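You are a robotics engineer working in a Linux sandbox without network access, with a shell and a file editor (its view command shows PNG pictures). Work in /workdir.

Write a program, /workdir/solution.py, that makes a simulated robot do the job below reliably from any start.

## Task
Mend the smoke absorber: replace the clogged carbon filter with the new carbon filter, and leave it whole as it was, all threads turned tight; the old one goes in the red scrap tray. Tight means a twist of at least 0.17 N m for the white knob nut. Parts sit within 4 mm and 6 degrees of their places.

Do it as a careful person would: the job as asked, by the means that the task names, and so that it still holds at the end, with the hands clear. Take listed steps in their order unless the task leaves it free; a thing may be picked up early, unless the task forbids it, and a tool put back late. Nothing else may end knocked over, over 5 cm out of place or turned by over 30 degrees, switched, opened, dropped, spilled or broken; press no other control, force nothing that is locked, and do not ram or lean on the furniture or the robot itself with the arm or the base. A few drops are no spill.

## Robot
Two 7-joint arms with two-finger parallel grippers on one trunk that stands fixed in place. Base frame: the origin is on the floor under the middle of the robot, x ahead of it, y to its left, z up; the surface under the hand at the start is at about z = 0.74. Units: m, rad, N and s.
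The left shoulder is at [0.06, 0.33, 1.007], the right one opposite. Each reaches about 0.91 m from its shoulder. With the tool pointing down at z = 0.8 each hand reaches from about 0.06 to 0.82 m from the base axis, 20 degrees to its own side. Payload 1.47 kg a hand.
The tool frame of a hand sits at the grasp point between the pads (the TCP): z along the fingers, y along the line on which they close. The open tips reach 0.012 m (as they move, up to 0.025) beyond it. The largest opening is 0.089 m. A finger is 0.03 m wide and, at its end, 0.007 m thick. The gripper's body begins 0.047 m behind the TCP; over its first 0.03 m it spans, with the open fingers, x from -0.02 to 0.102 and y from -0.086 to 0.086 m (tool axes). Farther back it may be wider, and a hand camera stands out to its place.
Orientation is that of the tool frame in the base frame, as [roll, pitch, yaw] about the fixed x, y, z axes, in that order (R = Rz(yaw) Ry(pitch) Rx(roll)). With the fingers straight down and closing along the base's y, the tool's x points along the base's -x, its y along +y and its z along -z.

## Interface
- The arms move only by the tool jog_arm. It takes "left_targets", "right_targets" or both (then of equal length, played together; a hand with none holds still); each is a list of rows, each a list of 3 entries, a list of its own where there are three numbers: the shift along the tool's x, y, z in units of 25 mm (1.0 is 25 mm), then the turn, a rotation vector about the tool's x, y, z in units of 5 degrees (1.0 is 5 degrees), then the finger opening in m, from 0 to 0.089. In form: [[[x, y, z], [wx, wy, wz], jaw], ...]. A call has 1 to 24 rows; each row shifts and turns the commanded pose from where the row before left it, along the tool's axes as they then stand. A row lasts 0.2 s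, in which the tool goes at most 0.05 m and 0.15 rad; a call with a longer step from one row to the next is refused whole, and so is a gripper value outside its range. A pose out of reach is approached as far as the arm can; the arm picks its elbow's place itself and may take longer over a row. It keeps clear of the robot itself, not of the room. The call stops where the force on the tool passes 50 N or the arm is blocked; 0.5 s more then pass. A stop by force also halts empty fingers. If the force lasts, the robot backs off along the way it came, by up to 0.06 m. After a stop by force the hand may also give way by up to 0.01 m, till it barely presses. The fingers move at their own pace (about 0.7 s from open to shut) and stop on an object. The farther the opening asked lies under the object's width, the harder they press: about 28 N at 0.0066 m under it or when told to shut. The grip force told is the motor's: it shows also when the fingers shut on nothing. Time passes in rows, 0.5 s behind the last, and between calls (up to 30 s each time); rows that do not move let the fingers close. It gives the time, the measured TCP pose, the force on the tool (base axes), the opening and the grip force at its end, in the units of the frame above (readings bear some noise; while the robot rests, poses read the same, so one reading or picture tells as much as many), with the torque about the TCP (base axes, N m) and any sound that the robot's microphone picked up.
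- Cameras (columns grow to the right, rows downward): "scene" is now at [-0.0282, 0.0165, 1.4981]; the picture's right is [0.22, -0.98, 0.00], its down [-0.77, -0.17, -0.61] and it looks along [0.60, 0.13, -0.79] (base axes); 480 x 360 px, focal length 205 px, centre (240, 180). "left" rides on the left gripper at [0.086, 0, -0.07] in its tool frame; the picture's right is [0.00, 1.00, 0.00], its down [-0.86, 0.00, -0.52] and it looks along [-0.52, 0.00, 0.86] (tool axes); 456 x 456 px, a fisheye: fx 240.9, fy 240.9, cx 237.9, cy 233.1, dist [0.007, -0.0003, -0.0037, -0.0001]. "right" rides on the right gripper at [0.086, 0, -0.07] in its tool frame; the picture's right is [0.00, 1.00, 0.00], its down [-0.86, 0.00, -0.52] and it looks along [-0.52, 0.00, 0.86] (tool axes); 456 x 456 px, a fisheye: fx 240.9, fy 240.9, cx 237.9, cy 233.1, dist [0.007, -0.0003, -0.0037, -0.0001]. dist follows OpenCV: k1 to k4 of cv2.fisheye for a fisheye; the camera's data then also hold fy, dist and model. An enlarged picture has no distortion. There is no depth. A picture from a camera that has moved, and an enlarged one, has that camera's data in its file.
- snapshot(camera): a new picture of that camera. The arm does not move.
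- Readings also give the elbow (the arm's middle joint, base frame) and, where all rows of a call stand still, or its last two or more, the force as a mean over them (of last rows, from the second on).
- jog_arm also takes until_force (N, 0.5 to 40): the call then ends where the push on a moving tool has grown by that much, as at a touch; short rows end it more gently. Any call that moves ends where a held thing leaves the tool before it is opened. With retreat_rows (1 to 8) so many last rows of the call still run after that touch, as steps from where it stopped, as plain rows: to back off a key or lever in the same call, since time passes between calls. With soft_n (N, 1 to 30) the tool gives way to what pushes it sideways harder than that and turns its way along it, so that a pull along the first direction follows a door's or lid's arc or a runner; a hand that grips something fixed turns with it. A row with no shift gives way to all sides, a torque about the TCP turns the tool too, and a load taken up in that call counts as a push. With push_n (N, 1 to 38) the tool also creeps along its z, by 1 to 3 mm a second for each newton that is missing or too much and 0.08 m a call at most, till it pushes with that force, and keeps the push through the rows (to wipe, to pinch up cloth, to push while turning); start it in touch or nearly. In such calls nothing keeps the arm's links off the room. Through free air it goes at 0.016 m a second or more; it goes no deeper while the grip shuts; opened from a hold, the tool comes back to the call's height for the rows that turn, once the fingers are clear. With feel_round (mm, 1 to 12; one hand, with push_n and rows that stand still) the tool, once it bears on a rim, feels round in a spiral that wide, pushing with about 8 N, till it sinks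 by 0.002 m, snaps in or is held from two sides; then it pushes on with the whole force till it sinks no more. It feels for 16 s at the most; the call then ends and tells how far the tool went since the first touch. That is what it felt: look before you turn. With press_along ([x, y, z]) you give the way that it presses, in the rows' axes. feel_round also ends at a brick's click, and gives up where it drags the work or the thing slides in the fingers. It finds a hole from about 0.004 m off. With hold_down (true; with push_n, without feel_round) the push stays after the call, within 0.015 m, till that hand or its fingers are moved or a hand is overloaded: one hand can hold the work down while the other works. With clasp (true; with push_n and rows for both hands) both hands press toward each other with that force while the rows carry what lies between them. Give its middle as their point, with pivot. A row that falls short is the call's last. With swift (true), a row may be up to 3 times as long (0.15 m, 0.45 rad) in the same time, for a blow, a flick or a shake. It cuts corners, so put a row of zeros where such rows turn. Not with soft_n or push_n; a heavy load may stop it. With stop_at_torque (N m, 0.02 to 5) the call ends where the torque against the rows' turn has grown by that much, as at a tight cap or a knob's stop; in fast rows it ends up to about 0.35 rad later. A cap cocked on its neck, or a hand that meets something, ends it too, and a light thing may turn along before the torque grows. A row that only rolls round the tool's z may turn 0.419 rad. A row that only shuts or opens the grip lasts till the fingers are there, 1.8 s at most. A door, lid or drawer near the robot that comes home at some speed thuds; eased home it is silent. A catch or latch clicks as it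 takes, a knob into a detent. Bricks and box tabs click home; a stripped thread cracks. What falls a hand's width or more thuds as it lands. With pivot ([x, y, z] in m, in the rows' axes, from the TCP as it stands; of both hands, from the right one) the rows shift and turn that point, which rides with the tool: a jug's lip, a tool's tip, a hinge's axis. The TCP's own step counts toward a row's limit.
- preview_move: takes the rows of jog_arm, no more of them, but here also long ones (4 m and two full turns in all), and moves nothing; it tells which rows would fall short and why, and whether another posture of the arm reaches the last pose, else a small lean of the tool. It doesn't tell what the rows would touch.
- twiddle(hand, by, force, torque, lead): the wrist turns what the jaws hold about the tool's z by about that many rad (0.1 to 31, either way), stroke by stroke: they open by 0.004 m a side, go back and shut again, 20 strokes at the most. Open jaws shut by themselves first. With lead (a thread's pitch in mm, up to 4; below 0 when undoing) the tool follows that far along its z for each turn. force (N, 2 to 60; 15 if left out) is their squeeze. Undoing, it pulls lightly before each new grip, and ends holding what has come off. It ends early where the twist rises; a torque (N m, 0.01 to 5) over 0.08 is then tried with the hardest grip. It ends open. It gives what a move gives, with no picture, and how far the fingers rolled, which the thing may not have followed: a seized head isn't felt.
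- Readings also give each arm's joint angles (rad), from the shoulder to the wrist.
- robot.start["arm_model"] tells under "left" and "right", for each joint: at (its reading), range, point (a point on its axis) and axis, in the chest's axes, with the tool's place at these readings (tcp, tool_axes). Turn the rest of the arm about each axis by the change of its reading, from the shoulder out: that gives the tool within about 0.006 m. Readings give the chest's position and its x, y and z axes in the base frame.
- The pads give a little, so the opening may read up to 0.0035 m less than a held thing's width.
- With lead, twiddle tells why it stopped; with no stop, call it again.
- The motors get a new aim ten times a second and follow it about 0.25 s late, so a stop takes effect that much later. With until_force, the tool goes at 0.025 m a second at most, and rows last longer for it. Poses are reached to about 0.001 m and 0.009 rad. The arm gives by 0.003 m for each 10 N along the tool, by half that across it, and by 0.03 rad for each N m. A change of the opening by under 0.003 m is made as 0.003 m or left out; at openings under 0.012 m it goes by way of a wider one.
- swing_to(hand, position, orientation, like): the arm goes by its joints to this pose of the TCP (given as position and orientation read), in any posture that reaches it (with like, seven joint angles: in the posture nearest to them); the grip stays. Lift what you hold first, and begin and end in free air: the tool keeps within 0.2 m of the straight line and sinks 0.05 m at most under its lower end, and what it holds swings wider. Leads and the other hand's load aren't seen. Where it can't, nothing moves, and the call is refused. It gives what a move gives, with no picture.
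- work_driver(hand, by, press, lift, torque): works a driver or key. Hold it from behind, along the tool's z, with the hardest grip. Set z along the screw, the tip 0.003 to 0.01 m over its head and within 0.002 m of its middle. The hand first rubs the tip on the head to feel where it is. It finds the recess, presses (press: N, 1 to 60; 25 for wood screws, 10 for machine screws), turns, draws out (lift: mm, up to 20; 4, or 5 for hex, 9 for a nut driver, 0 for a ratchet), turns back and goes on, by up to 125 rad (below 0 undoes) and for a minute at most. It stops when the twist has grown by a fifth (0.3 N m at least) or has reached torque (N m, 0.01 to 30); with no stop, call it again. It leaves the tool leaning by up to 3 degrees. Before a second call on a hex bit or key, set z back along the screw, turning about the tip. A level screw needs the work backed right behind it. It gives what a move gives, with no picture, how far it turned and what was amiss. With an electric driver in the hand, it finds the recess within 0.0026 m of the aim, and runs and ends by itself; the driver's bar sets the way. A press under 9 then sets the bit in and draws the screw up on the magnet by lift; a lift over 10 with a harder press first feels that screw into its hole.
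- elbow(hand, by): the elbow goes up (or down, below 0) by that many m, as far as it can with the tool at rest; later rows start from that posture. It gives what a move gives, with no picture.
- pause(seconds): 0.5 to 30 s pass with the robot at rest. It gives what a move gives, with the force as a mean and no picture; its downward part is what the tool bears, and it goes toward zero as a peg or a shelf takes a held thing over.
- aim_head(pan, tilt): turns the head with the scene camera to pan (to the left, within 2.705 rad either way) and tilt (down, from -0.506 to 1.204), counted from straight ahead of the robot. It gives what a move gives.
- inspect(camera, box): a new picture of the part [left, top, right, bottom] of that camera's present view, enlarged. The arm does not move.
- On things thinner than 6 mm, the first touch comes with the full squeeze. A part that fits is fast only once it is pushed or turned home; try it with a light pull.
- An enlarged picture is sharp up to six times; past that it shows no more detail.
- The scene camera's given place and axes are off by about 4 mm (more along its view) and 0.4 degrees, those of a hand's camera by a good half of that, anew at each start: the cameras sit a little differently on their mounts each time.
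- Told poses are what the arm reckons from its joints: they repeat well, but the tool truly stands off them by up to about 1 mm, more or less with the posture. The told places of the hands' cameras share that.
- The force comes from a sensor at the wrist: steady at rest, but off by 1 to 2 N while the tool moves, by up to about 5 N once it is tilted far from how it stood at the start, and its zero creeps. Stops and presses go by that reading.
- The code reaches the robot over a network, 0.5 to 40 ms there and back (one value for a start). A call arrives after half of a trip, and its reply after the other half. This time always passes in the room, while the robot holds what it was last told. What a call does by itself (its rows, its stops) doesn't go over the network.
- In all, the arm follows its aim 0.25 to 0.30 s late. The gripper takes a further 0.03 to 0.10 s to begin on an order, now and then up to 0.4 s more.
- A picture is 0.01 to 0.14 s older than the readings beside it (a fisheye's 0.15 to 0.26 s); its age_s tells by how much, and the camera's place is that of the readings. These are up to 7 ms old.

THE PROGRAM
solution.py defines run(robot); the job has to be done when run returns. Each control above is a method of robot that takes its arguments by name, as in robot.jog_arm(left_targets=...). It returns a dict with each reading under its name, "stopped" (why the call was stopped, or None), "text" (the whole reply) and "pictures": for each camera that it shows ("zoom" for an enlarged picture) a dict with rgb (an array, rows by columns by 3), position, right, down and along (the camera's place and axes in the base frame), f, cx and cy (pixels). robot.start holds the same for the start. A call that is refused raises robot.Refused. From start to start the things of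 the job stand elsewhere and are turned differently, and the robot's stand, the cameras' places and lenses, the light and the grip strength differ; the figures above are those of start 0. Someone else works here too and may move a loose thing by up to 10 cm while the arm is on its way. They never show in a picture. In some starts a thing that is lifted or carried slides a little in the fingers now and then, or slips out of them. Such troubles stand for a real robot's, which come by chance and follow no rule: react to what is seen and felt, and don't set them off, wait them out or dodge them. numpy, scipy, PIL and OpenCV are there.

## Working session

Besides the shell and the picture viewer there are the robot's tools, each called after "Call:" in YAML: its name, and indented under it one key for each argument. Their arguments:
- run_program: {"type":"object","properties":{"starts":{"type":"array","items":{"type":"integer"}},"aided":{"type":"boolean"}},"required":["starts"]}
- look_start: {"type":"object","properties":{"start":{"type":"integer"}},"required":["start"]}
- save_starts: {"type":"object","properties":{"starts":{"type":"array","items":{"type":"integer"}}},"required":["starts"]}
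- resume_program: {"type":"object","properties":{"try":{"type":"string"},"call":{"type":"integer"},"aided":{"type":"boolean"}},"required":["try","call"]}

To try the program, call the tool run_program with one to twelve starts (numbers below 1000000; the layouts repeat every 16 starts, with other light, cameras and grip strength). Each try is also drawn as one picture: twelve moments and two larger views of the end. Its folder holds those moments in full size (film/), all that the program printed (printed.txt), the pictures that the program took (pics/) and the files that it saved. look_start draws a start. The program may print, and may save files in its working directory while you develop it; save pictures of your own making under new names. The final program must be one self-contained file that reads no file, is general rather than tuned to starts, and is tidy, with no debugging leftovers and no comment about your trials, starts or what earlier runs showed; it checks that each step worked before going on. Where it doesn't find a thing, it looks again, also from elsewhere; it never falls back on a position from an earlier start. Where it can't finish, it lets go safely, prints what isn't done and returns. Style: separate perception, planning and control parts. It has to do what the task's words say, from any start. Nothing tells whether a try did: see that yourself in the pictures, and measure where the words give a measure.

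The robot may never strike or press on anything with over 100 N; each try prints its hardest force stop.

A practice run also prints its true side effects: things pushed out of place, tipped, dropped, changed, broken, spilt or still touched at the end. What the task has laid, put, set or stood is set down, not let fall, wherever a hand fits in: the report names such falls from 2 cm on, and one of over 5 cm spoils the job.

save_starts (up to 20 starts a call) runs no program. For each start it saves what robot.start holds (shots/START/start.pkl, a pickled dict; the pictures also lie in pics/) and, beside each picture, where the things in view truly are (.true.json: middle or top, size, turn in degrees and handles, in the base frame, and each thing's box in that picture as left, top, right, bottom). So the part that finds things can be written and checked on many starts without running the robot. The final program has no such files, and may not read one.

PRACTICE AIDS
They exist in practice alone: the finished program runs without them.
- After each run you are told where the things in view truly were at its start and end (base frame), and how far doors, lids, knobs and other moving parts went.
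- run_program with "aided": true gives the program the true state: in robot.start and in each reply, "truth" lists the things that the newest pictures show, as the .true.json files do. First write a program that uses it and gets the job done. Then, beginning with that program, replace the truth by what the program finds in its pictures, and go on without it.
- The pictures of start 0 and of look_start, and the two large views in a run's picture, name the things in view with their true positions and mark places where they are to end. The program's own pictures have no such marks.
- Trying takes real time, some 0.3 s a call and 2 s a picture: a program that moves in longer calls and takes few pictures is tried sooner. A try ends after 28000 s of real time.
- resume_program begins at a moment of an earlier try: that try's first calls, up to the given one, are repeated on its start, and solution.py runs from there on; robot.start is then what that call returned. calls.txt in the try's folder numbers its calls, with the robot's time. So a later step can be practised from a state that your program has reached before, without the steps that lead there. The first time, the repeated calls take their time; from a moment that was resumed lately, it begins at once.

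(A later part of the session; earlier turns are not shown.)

```bash
cd /workdir && cat src/d_control.py
```

```text
# ======================================================================================
# Control
# ======================================================================================

SHUT = 0.0             # the hardest grip
LIGHT_GRIP = 0.021     # on a nut that runs freely
TOUCH = 3.0            # N
STROKE = 5.4           # of the wrist, when turning a nut
STILL = np.eye(4)


class Trouble(Exception):
    """A step went wrong."""


class Rig:
    """The robot's controls with their latest readings."""

    def __init__(self, robot):
        self.robot, self.readings = robot, robot.start

    def call(self, control, **arguments):
        """Runs a control; tells why it was stopped, or None."""
        try:
            self.readings = getattr(self.robot, control)(**arguments)
        except self.robot.Refused as refusal:
            raise Trouble(f"{control} was refused: {refusal}") from refusal
        return self.readings["stopped"]

    def enlarge(self, camera, corners):
        return self.robot.inspect(camera=camera, box=[int(value) for value in corners])["pictures"]["zoom"]

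    def scene_picture(self, pan, points):
        """An enlarged picture of the points from the head."""
        self.call("aim_head", pan=pan, tilt=0.88)
        self.call("pause", seconds=0.5)
        whole = View(self.robot.snapshot(camera="scene")["pictures"]["scene"])
        pixels = np.clip(whole.project(np.asarray(points)), 0, np.array(whole.seen.shape[::-1]) - 1)
        return self.enlarge("scene", [*pixels.min(0), *pixels.max(0)])


class Hand:
    """One arm with its gripper and camera."""

    def __init__(self, rig, side):
        self.rig, self.side = rig, side
        self.arm = Arm(side, rig.readings)
        self.lens = rig.readings["pictures"][side]
        self.camera = np.linalg.inv(self.pose) @ View(self.lens).camera
        self.mount = None      # correction of the camera's told place, once it is measured
        self.aim = self.pose   # the commanded pose
        self.jaw = FULLY_OPEN
        self.load = None       # the thing held
        self.hold = None       # its pose in the tool frame

    def _reading(self, name):
        return np.array(self.rig.readings[f"{self.side}_{name}"])

    @property
    def pose(self):
        return offset(self._reading("position"), Rotation.from_euler("xyz", self._reading("orientation")).as_rotvec())

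    @property
    def joints(self):
        return self._reading("joint angles")

    @property
    def gap(self):
        return float(self._reading("finger_gap"))

    @property
    def is_calibrated(self):
        return self.mount is not None

    @property
    def load_pose(self):
        return self.pose @ self.hold

    # ---- moving ----

    def _run(self, control, aim, **arguments):
        """Runs a control that is to end at aim; tells why it was stopped, or None. Watches over the load."""
        stopped = self.rig.call(control, **arguments)
        miss = np.inf if aim is None else np.linalg.norm(aim[:3, 3] - self.pose[:3, 3])
        self.aim = self.pose if stopped or miss > 0.005 else aim
        if thing := self.load:
            thing.pose = self.load_pose
            if not self.grips(thing.shape):
                self.load, thing.lost, thing.fallen = None, True, thing.shape is not CLOSED_ABSORBER
                raise Trouble(f"the {thing.name} slipped out of the fingers")
        return stopped

    def _rows(self, steps):
        return {f"{self.side}_targets": [[(step[:3, 3] / 0.025).tolist(), (np.degrees(turn_of(step)) / 5).tolist(),
                                          self.jaw] for step in steps]}

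    def _trace(self, poses, **options):
        """Jogs through poses, a row for each; tells why it was stopped, or None."""
        poses = np.array(poses)
        poses[:, :3, 3] = poses[:, :3, 3].round(4)   # the rows are taken in tenths of a mm
        for first in range(0, len(poses), 24):
            part = poses[first:first + 24]
            steps = np.linalg.inv(np.concatenate([self.aim[None], part[:-1]])) @ part
            if stopped := self._run("jog_arm", part[-1], **self._rows(steps), **options):
                return stopped
        return None

    def _line(self, goal, turn, step):
        turn = wrap(yaw_of(goal) - yaw_of(self.aim)) if turn is None else turn
        angle = abs(turn) + np.linalg.norm(turn_of(np.linalg.inv(frame(yaw=turn) @ self.aim) @ goal))
        length = np.linalg.norm(goal[:3, 3] - self.aim[:3, 3])
        return path(self.aim, goal, turn, 1 + int(max(length / step, angle / 0.12)))

    def rest(self):
        self._trace([self.aim])

    def glide(self, goal, turn=None):
        """Goes straight to a pose through free air. Where the elbow would stray, it is first set upright."""
        poses = self._line(goal, turn, 0.02)
        while len(poses):
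            joints, count = self.joints, 0
            for pose in poses:
                joints = self.arm.follow(joints, pose)
                if count and (self.arm.width(joints) > OWN_WIDTH or abs(joints[2]) > 1.2):
                    break
                count += 1
            if stopped := self._trace(poses[:count]):
                raise Trouble(f"the {self.side} arm was stopped: {stopped}")
            poses = poses[count:]
            if len(poses):
                self.swing([self.arm.posture(self.aim)])

    def settle(self, goal):
        """Glides to a pose near by, and corrects what the arm has missed it by."""
        self.glide(goal)
        if apart(self.pose, goal) > 0.0009:
            self.aim = self.pose
            self.glide(goal)

    def feel(self, goal, force=TOUCH):
        """Goes straight to a pose, slowly at the last; tells whether it met something on the way."""
        poses = self._line(goal, None, 0.0025)
        return self._trace(np.concatenate([poses[:-6][::-2][::-1], poses[-6:]]), until_force=force) is not None

    def feel_round(self):
        """Lets the load, which bears on a rim, seek its hole and sink into it."""
        self._run("jog_arm", None, **self._rows([STILL] * 2), push_n=8.0, feel_round=4.0,
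                  press_along=(-self.aim[2, :3]).tolist())

    def swing(self, postures):
        """Goes through postures by the joints, in legs short enough to keep to the planned way."""
        for joints in postures:
            change = abs(joints - self.joints)
            legs = 1 + int(max(change[:6].max() / 1.0, change[6] / 2.9))
            for leg in np.linspace(self.joints, joints, legs + 1)[1:]:
                pose = self.arm.forward(leg)[0]
                angles = Rotation.from_matrix(pose[:3, :3]).as_euler("xyz")
                if stopped := self._run("swing_to", pose, hand=self.side, position=pose[:3, 3].tolist(),
                                        orientation=angles.tolist(), like=leg.tolist()):
                    raise Trouble(f"the {self.side} arm was stopped: {stopped}")

    # ---- turning nuts ----

    def roll(self, angle, rise=0.0, **options):
        """Turns clockwise, seen from above, about the load or the TCP; tells why it was stopped, or None."""
        centre = (self.aim @ self.hold if self.load else self.aim)[:3, 3]
        count = 1 + int(abs(angle) / 0.4)
        return self._trace([frame(centre + (0, 0, part * rise), -part * angle) @ frame(-centre) @ self.aim
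                            for part in np.arange(1, count + 1) / count], **options)

    def wind_to(self, angle):
        """Rolls until the wrist has this much of a turn behind it, counted clockwise from its middle."""
        self.roll(angle + self.arm.sign * self.joints[6])

    def pulls_free(self):
        """Tries the held nut with a light pull, and goes back if its thread holds it."""
        start = self.aim
        height = self.pose[2, 3]
        self._trace([raised(start, height + 0.0035 - start[2, 3])] * 3)
        free = self.pose[2, 3] - height > 0.002 and self._reading("mean force")[2] > -3.0
        if not free:
            self._trace([start])
        return free

    def tighten(self, torque):
        """Turns the nut between the fingers on; tells how far it went until it took the torque, or None."""
        stopped = self._run("twiddle", None, hand=self.side, by=3.0, lead=1000 * PITCH, torque=torque)
        self.jaw = self.gap
        return abs(self.rig.readings["fingers rolled"]) if stopped and "torque asked" in stopped else None

    # ---- gripping ----

    def set_jaw(self, opening):
        if opening != self.jaw:
            self.jaw = opening
            self.rest()

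    def grips(self, shape):
        return abs(self.gap - shape.grip) < 0.004

    def take(self, thing, grasp):
        """Shuts the fingers on a thing."""
        self.set_jaw(SHUT)
        if not self.grips(thing.shape):
            raise Trouble(f"the fingers missed the {thing.name}")
        self.load, self.hold = thing, np.linalg.inv(grasp)

    def let_go(self):
        shape, self.load = self.load.shape, None
        self.set_jaw(opening_for(shape))

    # ---- looking ----

    def picture(self, points):
        """An enlarged picture that holds the points, taken once the hand has come to rest."""
        self.rest()
        camera = self.pose @ self.camera
        local = (np.asarray(points) - camera[:3, 3]) @ camera[:3, :3]
        slopes = np.clip(local[:, :2] / np.maximum(local[:, 2:], 1e-3), -1.4, 1.4)
        corners = np.array(list(product(*zip(slopes.min(0), slopes.max(0)))))
        lengths = np.linalg.norm(corners, axis=1, keepdims=True) + 1e-9
        pixels = [self.lens["cx"], self.lens["cy"]] + self.lens["f"] * np.arctan(lengths) * corners / lengths
        inner = np.array([pixels[:2, 0].max(), pixels[::2, 1].max(), pixels[2:, 0].min(), pixels[1::2, 1].min()])
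        size = len(self.lens["rgb"]) - 1
        corner = np.clip(inner[:2], 0, size - 40)
        return self.rig.enlarge(self.side, [*corner, *np.clip(inner[2:], corner + 40, size)])

    def view(self, picture, hide_load=True):
        """The picture just taken, without what the hand itself covers."""
        view = View(picture, self.mount if self.is_calibrated else np.eye(4))
        inner = self.gap / 2
        for side in (-1, 1):
            for width, outer, back, front in ((0.016, inner + 0.010, 0.0, FINGERTIP),
                                              (0.017, inner + 0.020, -0.025, 0.0),
                                              (0.02, inner + 0.035, -0.06, -0.025)):
                corners = list(product((-width, width), (side * inner, side * outer), (back, front)))
                view.hide(place(self.pose, corners))
        view.hide(place(self.pose, list(product((-0.04, 0.04), (-0.06, 0.06), (-0.08, -0.05)))))
        if self.load and hide_load:
            view.hide(place(self.load_pose, self.load.shape.outline.corners * (1.02, 1.02, 1.0)))
        return view
```

```bash
cd /workdir && cat src/e_job.py
```

```text
# ======================================================================================
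# The job
# ======================================================================================

LOOSE = 0.13           # a thing that was moved, or has fallen, is looked for this far around
LOOKOUT = BENCH + 0.13
CLEAR = CARRY + FINGERTIP + 0.01   # at this height the TCP passes over all the things
WINDS = (0.0, 2.1, -2.1)           # three sides to look from
TIGHT = 0.26           # N m; the job asks for 0.17 at least
TRIES = 8


def around(pose, radius, height=0.0):
    return place(frame(pose[:3, 3]), circle(radius, height, 12))


class Scout:
    """Moves the cameras about, and keeps the things' places up to date."""

    def __init__(self, rig, hands, kit):
        self.rig, self.hands, self.kit = rig, hands, kit
        self.room = self.planner = None

    # ---- getting about ----

    def _go(self, hand, pose):
        miss = np.linalg.inv(hand.pose) @ pose
        if np.linalg.norm(miss[:3, 3]) > 0.004 or np.linalg.norm(turn_of(miss)) > 0.03:
            route = self.planner.route(hand.arm, hand.joints, pose, hand.jaw)
            if route is None:
                raise Trouble(f"there is no clear way for the {hand.side} hand")
            hand.swing(route)

    def park(self, but=None):
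        for hand in self.hands.values():
            if hand is not but:
                self._go(hand, hand.arm.parked)

    def look_from(self, hand, pose, shape):
        """Brings an empty hand to where a thing under this pose of the tool is in good view."""
        height = max(pose[2, 3] + (0.036 if shape is NUT else 0.06), CLEAR)
        pose = hand.arm.drawn_in(raised(pose, height - pose[2, 3]))
        opening = 0.05 if shape is NUT else FULLY_OPEN
        if self.room.hand_gap(pose, opening) < 0.015:
            opening = opening_for(shape)
        hand.set_jaw(min(hand.jaw, opening))
        self.park(but=hand)
        self._go(hand, pose)
        hand.set_jaw(opening)

    def nearest_hand(self, pose):
        tool = frame((*pose[:2, 3], LOOKOUT)) @ DOWN
        return max(self.hands.values(), key=lambda hand: min(hand.arm.slack(tool), 0.03) + 0.01 * hand.is_calibrated)

    # ---- with the head's camera ----

    def _head_views(self):
        for pan, side in ((0.0, 0.42), (0.25, 0.6), (-0.25, 0.6)):
            yield View(self.rig.scene_picture(pan, list(product((0.25, 1.0), (-side, side), (BENCH,)))))

    def survey(self):
        """Finds the things on the bench, and the room between them."""
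        for view in self._head_views():
            poses = {thing: find_on_bench(view, thing.shape) for thing in self.kit.loose}
            missing = [thing.name for thing, pose in poses.items() if pose is None]
            if not missing:
                break
        else:
            raise Trouble(f"the {missing[0]} is not to be seen")
        for thing, pose in poses.items():
            thing.pose = pose
        self.room = Room(*bench_map(view, self.kit.loose), self.kit)
        self.planner = Planner({side: hand.arm for side, hand in self.hands.items()}, self.room)

    # ---- with a hand's camera ----

    def _without_twins(self, view, thing):
        """The view without the other things that look like this one."""
        twins = self.kit.nuts if thing.shape is NUT else [self.kit.grille] * (thing.shape is FILTER)
        for twin in twins:
            if twin is not thing and not twin.lost and (twin.shape is NUT or not thing.fallen):
                view.hide(place(twin.pose, twin.shape.outline.corners))
        return view

    def _view_of(self, hand, thing, pose, margin=0.017):
        return hand.view(hand.picture(around(pose, thing.shape.radius + margin, thing.shape.top)))

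    def sight(self, hand, thing):
        """Measures a thing's pose from where the hand is; gives the view, or None if it does not show there."""
        view = self._view_of(hand, thing, thing.pose)
        if thing.fallen:
            pose = find_fallen(view, thing.shape, thing.pose)
        else:
            pose = find_upright(view, thing.shape, thing.pose, 0.02 if thing.shape is NUT else 0.07)
        if pose is None:
            return None
        thing.pose = pose
        return view

    def confirm(self, hand, thing):
        """Measures the pose of a thing that has to be about where it is thought to be; gives the view."""
        expected = thing.pose
        view = self.sight(hand, thing)
        if view is None:
            self.kit.put(thing, expected)
            thing.lost, thing.fallen = True, thing not in (self.kit.absorber, self.kit.tray)
            raise Trouble(f"the {thing.name} is not at its place")
        if apart(thing.pose, expected) > 0.02:
            raise Trouble(f"the {thing.name} has been moved")
        return view

    def locate(self, hand, thing, grasp):
        """Measures a thing's pose from over its grasp."""
        self.calibrate(hand)
        self.look_from(hand, thing.pose @ grasp, thing.shape)
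        if thing.holder is self.kit.absorber:
            thing.pose = oriented(self.confirm(hand, thing.holder), thing.shape, thing.pose)
        if thing.holder is not self.kit.absorber or thing.shape is NUT:
            self.confirm(hand, thing)

    def calibrate(self, hand):
        """Measures the mount of a hand's camera, from three sides of the absorber."""
        if hand.is_calibrated:
            return
        absorber, views = self.kit.absorber, []
        surveyed = absorber.pose
        for wind in WINDS:
            self.look_from(hand, hand.arm.upright((*absorber.pose[:2, 3], LOOKOUT), wind), absorber.shape)
            views.append(self.confirm(hand, absorber))
        fit = fit_outline(views, absorber.shape, absorber.pose, RESTING, 0.009, MOUNT_ERROR)
        if not fit.is_good:
            raise Trouble("the views of the absorber do not agree")
        absorber.pose = frame((*fit.pose[:2, 3], BENCH), yaw_of(fit.pose))
        if not any(other.is_calibrated for other in self.hands.values()):
            self.room.correct((absorber.pose - surveyed)[:2, 3], but=absorber)
        hand.mount = fit.mount

    def check_hold(self, hand):
        """Measures how the load sits in the fingers."""
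        shape = hand.load.shape
        picture = hand.picture(around(hand.load_pose, 1.1 * shape.radius + 0.006, shape.top))
        pose = find_held(hand.view(picture, hide_load=False), shape, hand.load_pose)
        if pose is not None:
            hand.hold = np.linalg.inv(hand.pose) @ pose

    def measure_stud(self, hand, stud):
        """The place of the stud under a held nut, as near as a close look tells it."""
        fit = upright_fit(hand.view(hand.picture(around(stud, 0.02, 0.005))), STUD, stud, 0.003)
        return fit.pose if fit.support > 0.4 else stud

    # ---- lost things ----

    def find_lost(self):
        for thing in self.kit.things:
            if thing.lost:
                if not any(self._find_near(thing, near) for near in self._likely_places(thing)):
                    raise Trouble(f"the {thing.name} is not to be found")
                thing.lost = False

    def _likely_places(self, thing):
        """Its last place first, then those that the head's camera shows."""
        yield thing.pose
        self.park()
        for view in self._head_views():
            poses = sightings(self._without_twins(view, thing), thing.shape, frame((*MAP_CENTRE, BENCH)), 0.45, [0.0])
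            yield from [pose for pose in poses if self.room.floor_gap(pose[:3, 3], self.kit.things) > 0][:2]

    def _find_near(self, thing, near):
        """Looks around a place from three sides; tells whether the thing was found."""
        hand, shape = self.nearest_hand(near), thing.shape
        for wind in WINDS:
            self.look_from(hand, hand.arm.upright((*near[:2, 3], LOOKOUT), wind), GRILLE)
            view = self._without_twins(self._view_of(hand, thing, frame((*near[:2, 3], BENCH)), LOOSE), thing)
            for pose in sightings(view, shape, near, LOOSE, LANDINGS if thing.fallen else [0.0])[:3]:
                thing.pose = pose
                if self.sight(hand, thing):
                    self._settle(thing)
                    return True
        thing.pose = near
        return False

    def _settle(self, thing):
        """Takes a fallen thing that lies flat on the bare bench as set down."""
        pose = thing.pose
        if tilt_of(pose) < 0.06 and pose[2, 3] < BENCH + 0.006 and set(self.room.around(thing)) == {thing}:
            self.kit.put(thing, frame((*pose[:2, 3], BENCH), yaw_of(pose)))


class Handler:
    """Takes things up and sets them down."""

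    def __init__(self, scout):
        self.scout, self.hands, self.kit = scout, scout.hands, scout.kit
        self.origin = None   # where the thing in hand came from

    @property
    def planner(self):
        return self.scout.planner

    def move(self, thing, goals):
        """Takes a thing to one of its goals, unless it lies well where it is."""
        if goals.holder is None and thing.holder is None and not thing.fallen:
            plan = self.planner.transfer(thing, goals)
            if plan and np.allclose(plan.goal, thing.pose, atol=0.002):
                return
        self.deliver(self.fetch(thing, goals), goals)

    def fetch(self, thing, goals, sides=SIDES):
        """Takes a thing up with a hand and a grasp that suit its goals, by way of the bench if need be."""
        if self.planner.transfer(thing, goals, sides) is None:
            stopovers = self.planner.stopovers(thing, goals, sides)
            self.deliver(self._pick(thing, stopovers, SIDES), stopovers)
        return self._pick(thing, goals, sides)

    def _plan(self, thing, goals, sides):
        plan = self.planner.transfer(thing, goals, sides)
        if plan is None:
            raise Trouble(f"there is no way to move the {thing.name}")
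        return plan

    def _pick(self, thing, goals, sides):
        plan = self._plan(thing, goals, sides)
        hand = self.hands[plan.side]
        self.scout.locate(hand, thing, plan.grasp)
        plan = self._plan(thing, goals, [hand.side])
        try:
            if abs(hand.arm.turn(hand.pose, thing.pose @ plan.grasp)) > 0.3:
                self.scout.look_from(hand, thing.pose @ plan.grasp, thing.shape)
            self.reach(hand, thing, plan.grasp)
            hand.take(thing, plan.grasp)
        except Trouble:
            self.planner.shun(thing, plan)
            raise
        self.origin = None if thing.fallen else Goals(thing.pose, thing.holder)
        self.lift(hand)
        return hand

    def reach(self, hand, thing, grasp):
        """Brings the open fingers down around a thing's handle."""
        over = thing.pose @ frame((0, 0, thing.shape.height - thing.shape.shoulder + 0.006)) @ grasp
        hand.set_jaw(opening_for(thing.shape))
        hand.settle(raised(over, max(hand.aim[2, 3] - over[2, 3] - 0.005, 0.0)))
        target = thing.pose @ grasp
        met = (thing.fallen and hand.feel(over)) or hand.feel(target)
        if met and np.linalg.norm(hand.pose[:3, 3] - target[:3, 3]) > 0.004:
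            raise Trouble(f"the fingers met something over the {thing.name}")

    def lift(self, hand):
        """Raises the load to its carrying height."""
        thing = hand.load
        self.kit.put(thing, hand.load_pose)
        rise = self.planner.carry_height(thing.shape) - place(thing.pose, thing.shape.outline.corners)[:, 2].min()
        if rise > 0.002 and hand.feel(raised(hand.aim, rise), 20.0 if thing is self.kit.absorber else 7.0):
            raise Trouble(f"the {thing.name} is caught")

    def _carry(self, hand, goal):
        over = raised(goal, self.planner.carry_height(hand.load.shape) - goal[2, 3]) @ np.linalg.inv(hand.hold)
        hand.glide(over, hand.arm.turn(hand.aim, over))

    def line_up(self, hand, goals):
        """Carries the load to over a goal, and looks at both; gives the goal as it is seen."""
        thing, holder = hand.load, goals.holder
        for _ in range(3):
            plan = self.planner.onward(thing, goals, hand.side, np.linalg.inv(hand.hold))
            if plan is None:
                raise Trouble(f"there is no way to bring the {thing.name} to its place")
            goal = Goals(plan.goal, holder)
            vantage = None if holder is None else plan.goal if thing.shape is NUT else self.planner.vantage(thing, plan)
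            if vantage is not None:
                self._carry(hand, vantage)
                if not self.scout.sight(hand, holder):
                    holder.lost = True
                    raise Trouble(f"the {holder.name} is not at its place")
            if apart(goal.poses[0], plan.goal) < 0.015:
                self._carry(hand, goal.poses[0])
                if thing is not self.kit.absorber:
                    self.scout.check_hold(hand)
                return goal.poses[0]
        raise Trouble(f"the {holder.name} does not stay in place")

    def lower(self, hand, goal, fitting):
        """Lowers the load by touch; tells whether it is borne at the goal. A fitting load is helped home."""
        target = goal @ np.linalg.inv(hand.hold)
        hand.settle(raised(target, hand.aim[2, 3] - target[2, 3]))
        if not hand.feel(raised(target, -0.008), 10.0 if hand.load is self.kit.absorber else TOUCH):
            return False
        if fitting and hand.pose[2, 3] - target[2, 3] > 0.002:
            hand.feel_round()
        return abs(hand.pose[2, 3] - target[2, 3]) < (0.003 if fitting else 0.005)

    def deliver(self, hand, goals):
        """Sets the load down at one of its goals, and looks whether it lies there."""
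        thing = hand.load
        for _ in range(3):
            goal = self.line_up(hand, goals)
            if self.lower(hand, goal, goals.holder is self.kit.absorber):
                break
            self.lift(hand)
        else:
            if goals.holder:
                goals.holder.lost = True
            raise Trouble(f"the {thing.name} does not come down at its place")
        hand.let_go()
        self.kit.put(thing, goal, goals.holder)
        self.scout.locate(self.withdraw(hand), thing, np.linalg.inv(hand.hold))

    def withdraw(self, hand):
        """Takes an empty hand up and off whatever is between its fingers."""
        if hand.aim[2, 3] < CLEAR - 0.003:
            if hand.gap > max(hand.jaw + 0.002, 0.003):
                hand.set_jaw(min(hand.gap + 0.012, FULLY_OPEN))
            hand.glide(raised(hand.aim, CLEAR - hand.aim[2, 3]))
        return hand

    def free_hands(self):
        """Gets the hands empty and clear: a load goes back where it came from, or else onto the bench."""
        for hand in self.hands.values():
            if hand.load:
                origin, self.origin = self.origin, None
                hand.set_jaw(SHUT)
                self.lift(hand)
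                self.deliver(hand, origin or self.planner.spots_for(hand.load))
            self.withdraw(hand)

    def give_up(self):
        """Leaves the hands empty; a load that has no other place is set down on what is under it."""
        with suppress(Trouble):
            self.free_hands()
        for hand in self.hands.values():
            with suppress(Trouble):
                if hand.load:
                    hand.feel(raised(hand.aim, BENCH - 0.005 - hand.load_pose[2, 3]))
                    hand.let_go()
                self.withdraw(hand)


class Job:
    def __init__(self, robot):
        rig = Rig(robot)
        self.kit = Kit()
        self.hands = {side: Hand(rig, side) for side in SIDES}
        self.scout = Scout(rig, self.hands, self.kit)
        self.handler = Handler(self.scout)
        self.home = None   # where the absorber stood

    @property
    def planner(self):
        return self.scout.planner

    def steps(self):
        kit, (first, second) = self.kit, self.kit.nuts
        return [("find the things", self.get_ready),
                ("bring the absorber within reach", self.bring_within_reach),
                ("take the first nut off", lambda: self.take_off(first)),
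                ("take the second nut off", lambda: self.take_off(second)),
                ("lay the grille aside", lambda: self.handler.move(kit.grille, self.planner.spots_for(kit.grille))),
                ("put the clogged filter in the tray", lambda: self.handler.move(kit.old_filter, tray_goals(kit.tray))),
                ("fit the new filter", lambda: self.handler.move(kit.new_filter, seat_goals(kit.absorber, FILTER_SEAT))),
                ("fit the grille", lambda: self.handler.move(kit.grille, seat_goals(kit.absorber, BODY_TOP))),
                ("screw the first nut tight", lambda: self.screw_on(first)),
                ("screw the second nut tight", lambda: self.screw_on(second)),
                ("put the absorber back", self.put_back),
                ("take the hands away", self.scout.park)]

    def attempt(self, step):
        """Does a step; after a trouble it tidies up and begins the step anew."""
        for tries_left in reversed(range(TRIES)):
            try:
                self.handler.free_hands()
                self.scout.find_lost()
                return step()
            except Trouble:
                if not tries_left:
                    raise

    # ---- the absorber's place ----

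    def get_ready(self):
        for hand in self.hands.values():
            hand.swing(first_route(hand.arm, hand.joints))
        self.scout.survey()

    def bring_within_reach(self):
        absorber = self.kit.absorber
        self.scout.calibrate(self.scout.nearest_hand(absorber.pose))
        if self.home is None:
            self.home = absorber.pose
        pose = self.planner.work_pose(absorber, self.kit.tray, self.kit.new_filter)
        if pose is None:
            raise Trouble("no place on the bench puts the absorber in reach")
        self.handler.move(absorber, Goals(pose))

    def put_back(self):
        absorber = self.kit.absorber
        moved = apart(self.home, absorber.pose) > 0.01 or abs(wrap(yaw_of(self.home) - yaw_of(absorber.pose))) > 0.1
        if moved and self.planner.transfer(absorber, Goals(self.home)):
            self.handler.move(absorber, Goals(self.home))

    # ---- nuts ----

    def wrench(self, nut):
        """The hand that suits turning this nut."""
        costs = {hand: self.planner.wrench_costs(side, self.kit.stud(nut)[None])[0] for side, hand in self.hands.items()}
        if not np.isfinite(min(costs.values())):
            raise Trouble(f"the {nut.name} is out of reach")
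        return min(costs, key=costs.get)

    def reach_for(self, nut, wind):
        """Brings the open fingers around a nut on its stud, with the wrist wound to this angle."""
        hand = self.wrench(nut)
        grasp = frame((0, 0, TIP_GAP + FINGERTIP)) @ DOWN
        upright = hand.arm.upright((nut.pose @ grasp)[:3, 3])
        self.scout.locate(hand, nut, np.linalg.inv(nut.pose) @ upright)
        hand.jaw = opening_for(NUT)
        hand.wind_to(wind)
        nut.pose = frame(nut.pose[:3, 3], yaw_of(hand.aim) + np.pi)
        self.handler.reach(hand, nut, grasp)
        return hand, grasp

    def rise_of(self, nut):
        return nut.pose[2, 3] - BENCH - NUT_SEAT

    def unscrew(self, nut):
        """Turns a nut off its stud; gives the hand that then holds it."""
        hand, grasp = self.reach_for(nut, STROKE / 2)
        for _ in range(16):
            hand.set_jaw(SHUT if self.rise_of(nut) < PITCH / 2 else LIGHT_GRIP)
            if not hand.grips(NUT):
                raise Trouble(f"the fingers missed the {nut.name}")
            rise = min(PITCH * STROKE / (2 * np.pi), NUT_TRAVEL - self.rise_of(nut))
            if hand.roll(-STROKE, rise):
                raise Trouble(f"the {nut.name} does not turn")
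            nut.pose = raised(nut.pose, rise)
            if self.rise_of(nut) > NUT_TRAVEL - PITCH / 2 and hand.pulls_free():
                hand.take(nut, grasp)
                self.handler.origin = None
                self.handler.lift(hand)
                return hand
            hand.set_jaw(opening_for(NUT))
            hand.roll(STROKE)
        raise Trouble(f"the {nut.name} does not come off")

    def take_off(self, nut):
        if nut.holder:
            hand = self.unscrew(nut)
            self.handler.deliver(hand, self.planner.spots_beside_grille(nut, self.kit.grille))
        else:
            self.handler.move(nut, self.planner.spots_beside_grille(nut, self.kit.grille))

    def start_thread(self, nut):
        """Sets a nut on its stud, and turns it until the thread holds it."""
        goals = Goals(self.kit.stud(nut, NUT_TRAVEL) @ frame(yaw=np.radians(np.arange(0, 360, 30))), self.kit.absorber)
        hand = self.handler.fetch(nut, goals, [self.wrench(nut).side])
        for _ in range(3):
            height = self.handler.line_up(hand, goals)[2, 3]
            hand.wind_to(-STROKE / 2)
            stud = self.scout.measure_stud(hand, self.kit.stud(nut))
            if self.handler.lower(hand, frame((*stud[:2, 3], height), yaw_of(hand.load_pose)), fitting=True):
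                hand.set_jaw(LIGHT_GRIP)
                hand.roll(STROKE, -1.5 * PITCH, stop_at_torque=0.2)
                if not hand.pulls_free():
                    hand.let_go()
                    self.kit.put(nut, self.kit.stud(nut, NUT_TRAVEL - PITCH), self.kit.absorber)
                    self.handler.withdraw(hand)
                    return
                hand.set_jaw(SHUT)
            self.handler.lift(hand)
        raise Trouble(f"the {nut.name} does not take its thread")

    def screw_on(self, nut):
        if nut.holder is None:
            self.start_thread(nut)
        hand, _ = self.reach_for(nut, -STROKE / 2)
        for _ in range(14):
            hand.set_jaw(LIGHT_GRIP)
            sink = min(PITCH * STROKE / (2 * np.pi), self.rise_of(nut))
            stiff = hand.roll(STROKE, -sink, stop_at_torque=0.15)
            nut.pose = raised(nut.pose, 0.0 if stiff else -sink)
            hand.set_jaw(opening_for(NUT))
            if (stiff or sink < PITCH / 10) and self.tighten(hand):
                return self.check_seat(hand, nut)
            hand.wind_to(-STROKE / 2)
        raise Trouble(f"the {nut.name} does not get tight")

    @staticmethod
    def tighten(hand):
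        """Tells whether the nut takes the torque, and takes it again without turning on."""
        hand.wind_to(-1.0)
        for attempt in range(4):
            turned = hand.tighten(TIGHT)
            if turned is None or (attempt and turned < 0.15):
                return turned is not None
        return False

    def check_seat(self, hand, nut):
        """Feels whether a tight nut is down on the grille; one that has jammed higher up is taken off again."""
        seated = frame((*hand.aim[:2, 3], BENCH + NUT_SEAT + NUT.top + FINGERTIP), yaw_of(hand.aim) + np.pi) @ DOWN
        hand.glide(raised(seated, NUT_TRAVEL + 0.004))
        hand.set_jaw(0.014)
        if not hand.feel(raised(seated, -0.004)):
            raise Trouble(f"the {nut.name} is not on its stud")
        rise = hand.pose[2, 3] - seated[2, 3]
        self.handler.withdraw(hand)
        nut.pose = self.kit.stud(nut, rise if rise > 0.0025 else 0.0)
        if rise > 0.0025:
            self.take_off(nut)
            raise Trouble(f"the {nut.name} has jammed over its seat")


def run(robot):
    job = Job(robot)
    steps = job.steps()
    for done, (_, step) in enumerate(steps):
        try:
            job.attempt(step)
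        except Trouble as trouble:
            job.handler.give_up()
            print(f"Stopped, since {trouble}. Not done: {'; '.join(name for name, _ in steps[done:])}.")
            return
    print("The smoke absorber is mended.")
```

```bash
cd /workdir && cat src/z_debug.py; cat lv.sh; cat ss.py
```

```text
# ---- development hooks (not part of the final program) ----
import pickle, time, traceback, zlib
np.set_printoptions(precision=2, suppress=True, linewidth=200)
_f = open('log.txt', 'a')
D = dict(job=None, truth=[], n=0, pics=[], width=0, t0=time.time())
def log(*a):
    _f.write(' '.join(map(str, a)) + '\n'); _f.flush()
TRUE = {'smoke absorber': 'smoke absorber', 'scrap tray': 'scrap tray', 'new filter': 'new carbon filter',
        'clogged filter': 'clogged carbon filter', 'grille': 'absorber grille', 'first nut': 'white knob nut', 'second nut': 'white knob nut'}
def true_of(name, near):
    c = [t for t in D['truth'] if t['name'] == TRUE.get(name) and 'centre' in t]
    return min(c, key=lambda t: np.linalg.norm(np.array(t['centre']) - near[:3, 3])) if c else None
def versus(thing, pose):
    t = true_of(thing.name, pose)
    if not t: return ''
    mid = place(pose, [[0, 0, thing.shape.height / 2]])[0]
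    return f"err{(np.array(t['centre'])[:2] - mid[:2]) * 1e3} dz{(t['foot_top_z'][0] - pose[2, 3]) * 1e3:.1f} yaw{np.degrees(wrap(np.radians(t['yaw']) - yaw_of(pose), np.pi)):.0f} tilt{t['tilt']}"
LAST = {}
def watch(truth):
    held = [TRUE.get(h.load.name) for h in D['job'].hands.values() if h.load]
    if 'smoke absorber' in held: LAST.clear(); return
    for t in truth or []:
        if 'centre' not in t or t['name'] not in list(TRUE.values()) + ['leaflet']: continue
        c = np.array(t['centre']); old = LAST.setdefault(t['name'], [])
        if t['name'] in held: old.clear(); continue
        d = [np.linalg.norm(c - o) for o in old]
        if len(old) == (2 if 'nut' in t['name'] else 1) and min(d) > 0.006: log('EVENT', t['name'], 'moved', old[int(np.argmin(d))] * 1e3, '->', c * 1e3, 'tilt', t['tilt'])
        if d and (min(d) < 0.02 or len(old) == (2 if 'nut' in t['name'] else 1)): old[int(np.argmin(d))] = c
        else: old.append(c)
_call = Rig.call
def call(self, control, **a):
    D['n'] += 1
    stopped = _call(self, control, **a); r = self.readings; D['truth'] = r.get('truth', D['truth'])
    side = a.get('hand') or ('left' if 'left_targets' in a else 'right')
    h = D['job'].hands[side]; rows = a.get(side + '_targets', [])
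    extra = [l[:150] for l in r['text'].split('\n') if l and not l.startswith(('left_', 'right_', 'chest', 'head', 'time_s', 'stopped in', 'left joints allow', 'right joints allow', 'stops so far'))]
    opts = {k: v for k, v in a.items() if k in ('until_force', 'stop_at_torque', 'push_n', 'feel_round')}
    like = f" dq{abs(np.array(a['like']) - h.joints).max():.2f}" if 'like' in a else ''
    watch(r.get('truth'))
    log(f"  {D['n']} {r['time_s']} {control[:5]} {side[0]} n{len(rows)}{opts or ''}{like} p{h.pose[:3, 3] * 1e3} q3/7 {h.joints[[2, 6]]} w{h.arm.width(h.joints):.3f} F{np.array(r[side + '_force'])} T{r[side + '_ft_torque'][2]} gap{h.gap * 1e3:.1f}",
        ('HELD ' + versus(h.load, h.load_pose)) if h.load else '', (stopped or '')[:200], extra or '')
    return stopped
Rig.call = call
_enlarge = Rig.enlarge
def enlarge(self, camera, corners):
    D['n'] += 1
    z = self.robot.inspect(camera=camera, box=[int(v) for v in corners]); D['truth'] = z.get('truth', D['truth']); pic = z['pictures']['zoom']; watch(z.get('truth'))
    j = D['job']; h = j.hands.get(camera)
    D['pics'].append(dict(n=D['n'], camera=camera, pic=pic, truth=z.get('truth'), who=[f.name for f in traceback.extract_stack()[-6:-1] if f.name != 'wrapped'],
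                          things={t.name: t.pose for t in j.kit.things}, tool=h and h.pose, mount=h and h.mount, gap=h and h.gap, hold=h and h.hold, load=h and h.load and h.load.name))
    log('  picture', len(D['pics']) - 1, camera)
    return pic
Rig.enlarge = enlarge
_fit = fit_outline
def fit_outline(views, shape, guess, *a):
    f = _fit(views, shape, guess, *a); d = np.linalg.inv(guess) @ f.pose
    if any(x.name == 'best_fit' for x in traceback.extract_stack()[-4:]): D.setdefault('fits', []).append((f.support * f.count, f.support, f.count)); return f
    log(f"    fit {[k for k, v in globals().items() if v is shape][0]} sup{f.support:.2f} n{f.count} d{d[:3, 3] * 1e3}{np.degrees(turn_of(d))}", f"mount{f.mount[:3, 3] * 1e3}{np.degrees(turn_of(f.mount))}" if len(views) > 1 else '')
    return f
_best_fit = best_fit
def best_fit(views, shape, guesses, *a):
    D['fits'] = []; p = _best_fit(views, shape, guesses, *a); d = np.linalg.inv(guesses[0]) @ p if p is not None else np.eye(4)
    log(f"    best {[k for k, v in globals().items() if v is shape][0]} {p is not None} sup/n {np.array(max(D['fits'])[1:])} d{d[:3, 3] * 1e3}{np.degrees(turn_of(d))}")
    return p
_search = search
def search(view, shape, guess, radius, *a):
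    r = _search(view, shape, guess, radius, *a)
    log(f"    search {[k for k, v in globals().items() if v is shape][0]} r{radius} {np.array([s for s, _ in r])} d{(r[0][1] - guess)[:2, 3] * 1e3}")
    return r
def trace(cls, name):
    fn = getattr(cls, name)
    def wrapped(self, *a, **k):
        names = [x.name if isinstance(x, Thing) else x.side for x in a if isinstance(x, (Thing, Hand))]
        if name != 'sight': log(name.upper(), *names)
        try:
            r = fn(self, *a, **k)
        except Trouble as t:
            if not hasattr(t, 'logged'): t.logged = True; log('TROUBLE in', name, t)
            raise
        if name == 'sight': log('SIGHT', *names, r is not None, 'fallen' * a[1].fallen, versus(a[1], a[1].pose), f"mytilt{np.degrees(tilt_of(a[1].pose)):.0f}")
        if name == 'check_hold': log('HOLD', versus(a[0].load, a[0].load_pose))
        return r
    setattr(cls, name, wrapped)
for _c, _names in ((Scout, 'survey sight locate check_hold measure_stud _find_near'), (Handler, 'move _pick reach line_up lower deliver give_up lift'),
                   (Job, 'get_ready bring_within_reach put_back unscrew take_off start_thread screw_on check_seat reach_for')):
    for _n in _names.split(): trace(_c, _n)
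_attempt = Job.attempt
_find_lost = Scout.find_lost
def find_lost(self):
    try: _find_lost(self)
    except Trouble as t:
        log('TROUBLE in find_lost', t); raise
Scout.find_lost = find_lost
_init = Job.__init__
def init(self, robot):
    D['job'] = self; _init(self, robot)
Job.__init__ = init
_run = run
def run(robot):
    try:
        _run(robot)
    except Exception:
        log(traceback.format_exc()); print(traceback.format_exc()[-400:])
    finally:
        log('END real', round(time.time() - D['t0']))
        pickle.dump(D['pics'], open('shots.pkl', 'wb'))
#!/bin/sh
# lv.sh RUN [tail lines]
f=runs/$1/log.txt
tail -n ${2:-30} $f | sed -e 's/jog_a //' -e 's/q3\/7 //' -e "s/{'until_force': /uf/" -e "s/{'stop_at_torque': /st/" -e 's/stopped in row/STOP/' -e 's/(left hand)://' -e 's/(right hand)://' -e 's/  */ /g' | cut -c1-${3:-165}
import sys,pickle,cv2,numpy as np
P=pickle.load(open('runs/%s/shots.pkl'%sys.argv[1],'rb'))
idx=[int(a) for a in sys.argv[2:]]
ims=[]
for i in idx:
    im=P[i]['pic']['rgb'][...,::-1]
    s=520/max(im.shape[:2]); im=cv2.resize(im,None,fx=s,fy=s,interpolation=cv2.INTER_AREA)
    c=np.zeros((520,520,3),np.uint8); c[:im.shape[0],:im.shape[1]]=im
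    cv2.putText(c,'%d %s'%(i,P[i]['who'][-3:]),(4,14),0,0.45,(0,255,255),1); ims.append(c)
while len(ims)%3: ims.append(np.zeros((520,520,3),np.uint8))
cv2.imwrite('m.png',np.vstack([np.hstack(ims[i:i+3]) for i in range(0,len(ims),3)]))
```

Call:
run_program:
  starts: [0,1,2,3]
  aided: true

```text
start 0: the program ran to its end; ended at 204 s after 159 calls; force stops 0; side effects: none; picture: runs/012_start0/film.png
truly, at the start (base frame, m): smoke absorber middle [0.645, 0.165, 0.783], turned 59.0 degrees; new carbon filter middle [0.441, -0.012, 0.754], turned 164.0 degrees; absorber grille middle [0.645, 0.165, 0.822], turned 59.0 degrees; white knob nut middle [0.606, 0.101, 0.822], turned 59.0 degrees; white knob nut middle [0.684, 0.229, 0.822], turned 59.0 degrees; clogged carbon filter middle [0.645, 0.165, 0.792], turned 59.0 degrees; red scrap tray top [0.427, 0.171, 0.744], turned -5.0 degrees; leaflet middle [0.515, 0.44, 0.873], turned -6.0 degrees; scrap tray middle [0.427, 0.171, 0.754], turned -5.0 degrees
truly, at the end (base frame, m): smoke absorber middle [0.765, 0.213, 0.783], turned 32.0 degrees; new carbon filter middle [0.441, -0.012, 0.754], turned 164.0 degrees; absorber grille middle [0.765, 0.213, 0.822], turned 33.0 degrees; white knob nut middle [0.586, 0.011, 0.747], turned -120.0 degrees; white knob nut middle [0.829, 0.252, 0.823], turned 163.0 degrees; clogged carbon filter middle [0.766, 0.214, 0.792], turned 32.0 degrees; red scrap tray top [0.427, 0.171, 0.744], turned -5.0 degrees; leaflet middle [0.515, 0.44, 0.873], turned -6.0 degrees; pulse tester middle [0.985, 0.14, 0.75], turned 80.0 degrees; scrap tray middle [0.427, 0.171, 0.754], turned -5.0 degrees; servo motor middle [0.984, 0.023, 0.75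], turned 12.0 degrees; brown kit box inner wall middle [1.073, 0.09, 0.741], turned to 0.0 degrees (shut 90.0, open 0.0); brown kit box left front ear middle [1.126, 0.196, 0.741], turned to -0.0 degrees (shut 90.0, open 0.0); brown kit box wall top middle [1.1, 0.09, 0.741], turned to -0.0 degrees (shut 90.0, open 0.0)
truly, parts that move: brown kit box inner wall turns from 90 (shut) to 0 (open) degrees: 0 at the start, 0 to 0 on the way, 0 at the end; brown kit box wall top turns from 90 (shut) to 0 (open) degrees: -0 at the start, -0 to -0 on the way, -0 at the end; brown kit box left front ear turns from 90 (shut) to 0 (open) degrees: -0 at the start, -0 to -0 on the way, -0 at the end; brown kit box front wall turns from 90 (shut) to 0 (open) degrees: -0 at the start, -0 to -0 on the way, -0 at the end; brown kit box right front ear turns from 90 (shut) to 0 (open) degrees: -0 at the start, -0 to -0 on the way, -0 at the end
Stopped, since there is no way to move the second nut. Not done: take the second nut off; lay the grille aside; put the clogged filter in the tray; fit the new filter; fit the grille; screw the first nut tight; screw the second nut tight; put the absorber back; take the hands away.

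start 1: the program ran to its end; ended at 843 s after 495 calls; force stops 0; side effects: none; picture: runs/012_start1/film.png
truly, at the start (base frame, m): smoke absorber middle [0.684, -0.016, 0.783], turned 35.0 degrees; new carbon filter middle [0.446, -0.105, 0.754], turned 12.0 degrees; absorber grille middle [0.684, -0.016, 0.822], turned 35.0 degrees; white knob nut middle [0.623, -0.059, 0.822], turned 35.0 degrees; white knob nut middle [0.746, 0.027, 0.822], turned 35.0 degrees; clogged carbon filter middle [0.684, -0.016, 0.792], turned 35.0 degrees; red scrap tray top [0.4, 0.085, 0.744], turned 0.0 degrees; scrap tray middle [0.4, 0.085, 0.754], turned 0.0 degrees; leaflet middle [0.647, 0.345, 0.873], turned 3.0 degrees
truly, at the end (base frame, m): smoke absorber middle [0.683, -0.018, 0.783], turned 35.0 degrees; new carbon filter middle [0.684, -0.018, 0.792], turned 35.0 degrees; absorber grille middle [0.684, -0.017, 0.822], turned 35.0 degrees; white knob nut middle [0.622, -0.061, 0.822], turned -11.0 degrees; white knob nut middle [0.745, 0.025, 0.822], turned 49.0 degrees; clogged carbon filter middle [0.388, 0.085, 0.758], turned 0.0 degrees; red scrap tray top [0.4, 0.085, 0.744], turned 0.0 degrees; leaflet middle [0.647, 0.345, 0.873], turned 3.0 degrees; scrap tray middle [0.4, 0.085, 0.754], turned 0.0 degrees
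truly, parts that move: brown kit box inner wall turns from 90 (shut) to 0 (open) degrees: 0 at the start, 0 to 0 on the way, 0 at the end; brown kit box wall top turns from 90 (shut) to 0 (open) degrees: -0 at the start, -0 to -0 on the way, -0 at the end; brown kit box left front ear turns from 90 (shut) to 0 (open) degrees: -0 at the start, -0 to -0 on the way, -0 at the end; brown kit box front wall turns from 90 (shut) to 0 (open) degrees: -0 at the start, -0 to -0 on the way, -0 at the end; brown kit box right front ear turns from 90 (shut) to 0 (open) degrees: -0 at the start, -0 to -0 on the way, -0 at the end
The smoke absorber is mended.

start 2: the program ran to its end; ended at 764 s after 433 calls; force stops 0; side effects: none; picture: runs/012_start2/film.png
truly, at the start (base frame, m): smoke absorber middle [0.696, -0.044, 0.783], turned -53.0 degrees; new carbon filter middle [0.438, -0.094, 0.754], turned -102.0 degrees; absorber grille middle [0.696, -0.044, 0.822], turned -53.0 degrees; white knob nut middle [0.651, 0.016, 0.822], turned -53.0 degrees; white knob nut middle [0.742, -0.104, 0.822], turned -53.0 degrees; clogged carbon filter middle [0.696, -0.044, 0.792], turned -53.0 degrees; red scrap tray top [0.45, 0.085, 0.744], turned 0.0 degrees; leaflet middle [0.622, 0.32, 0.873], turned 1.0 degrees; scrap tray middle [0.45, 0.085, 0.754], turned 0.0 degrees
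truly, at the end (base frame, m): smoke absorber middle [0.697, -0.043, 0.783], turned -53.0 degrees; new carbon filter middle [0.697, -0.044, 0.792], turned -53.0 degrees; absorber grille middle [0.697, -0.043, 0.822], turned -53.0 degrees; white knob nut middle [0.651, 0.016, 0.822], turned -135.0 degrees; white knob nut middle [0.742, -0.103, 0.822], turned 94.0 degrees; clogged carbon filter middle [0.451, 0.083, 0.758], turned -90.0 degrees; red scrap tray top [0.45, 0.085, 0.744], turned 0.0 degrees; leaflet middle [0.622, 0.32, 0.873], turned 1.0 degrees; scrap tray middle [0.45, 0.085, 0.754], turned 0.0 degrees
truly, parts that move: brown kit box inner wall turns from 90 (shut) to 0 (open) degrees: 0 at the start, 0 to 0 on the way, 0 at the end; brown kit box wall top turns from 90 (shut) to 0 (open) degrees: -0 at the start, -0 to -0 on the way, -0 at the end; brown kit box left front ear turns from 90 (shut) to 0 (open) degrees: -0 at the start, -0 to -0 on the way, -0 at the end; brown kit box front wall turns from 90 (shut) to 0 (open) degrees: -0 at the start, -0 to -0 on the way, -0 at the end
The smoke absorber is mended.

start 3: the program ran to its end; ended at 782 s after 458 calls; force stops 0; side effects: none; picture: runs/012_start3/film.png
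truly, at the start (base frame, m): smoke absorber middle [0.671, 0.12, 0.783], turned 0.0 degrees; new carbon filter middle [0.454, -0.064, 0.754], turned 132.0 degrees; absorber grille middle [0.671, 0.12, 0.822], turned 0.0 degrees; white knob nut middle [0.596, 0.12, 0.822], turned 0.0 degrees; white knob nut middle [0.746, 0.12, 0.822], turned 0.0 degrees; clogged carbon filter middle [0.671, 0.12, 0.792], turned 0.0 degrees; red scrap tray top [0.679, -0.088, 0.744], turned 109.0 degrees; leaflet middle [0.683, 0.325, 0.873], turned 5.0 degrees
truly, at the end (base frame, m): smoke absorber middle [0.672, 0.12, 0.783], turned 0.0 degrees; new carbon filter middle [0.672, 0.12, 0.792], turned 179.0 degrees; absorber grille middle [0.672, 0.12, 0.822], turned 0.0 degrees; white knob nut middle [0.597, 0.12, 0.822], turned 134.0 degrees; white knob nut middle [0.747, 0.119, 0.822], turned -11.0 degrees; clogged carbon filter middle [0.678, -0.086, 0.758], turned 19.0 degrees; red scrap tray top [0.679, -0.088, 0.744], turned 109.0 degrees; leaflet middle [0.683, 0.325, 0.873], turned 5.0 degrees
truly, parts that move: brown kit box inner wall turns from 90 (shut) to 0 (open) degrees: 0 at the start, 0 to 0 on the way, 0 at the end; brown kit box wall top turns from 90 (shut) to 0 (open) degrees: -0 at the start, -0 to -0 on the way, -0 at the end; brown kit box left front ear turns from 90 (shut) to 0 (open) degrees: -0 at the start, -0 to -0 on the way, -0 at the end; brown kit box front wall turns from 90 (shut) to 0 (open) degrees: -0 at the start, -0 to -0 on the way, -0 at the end
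The smoke absorber is mended.
```

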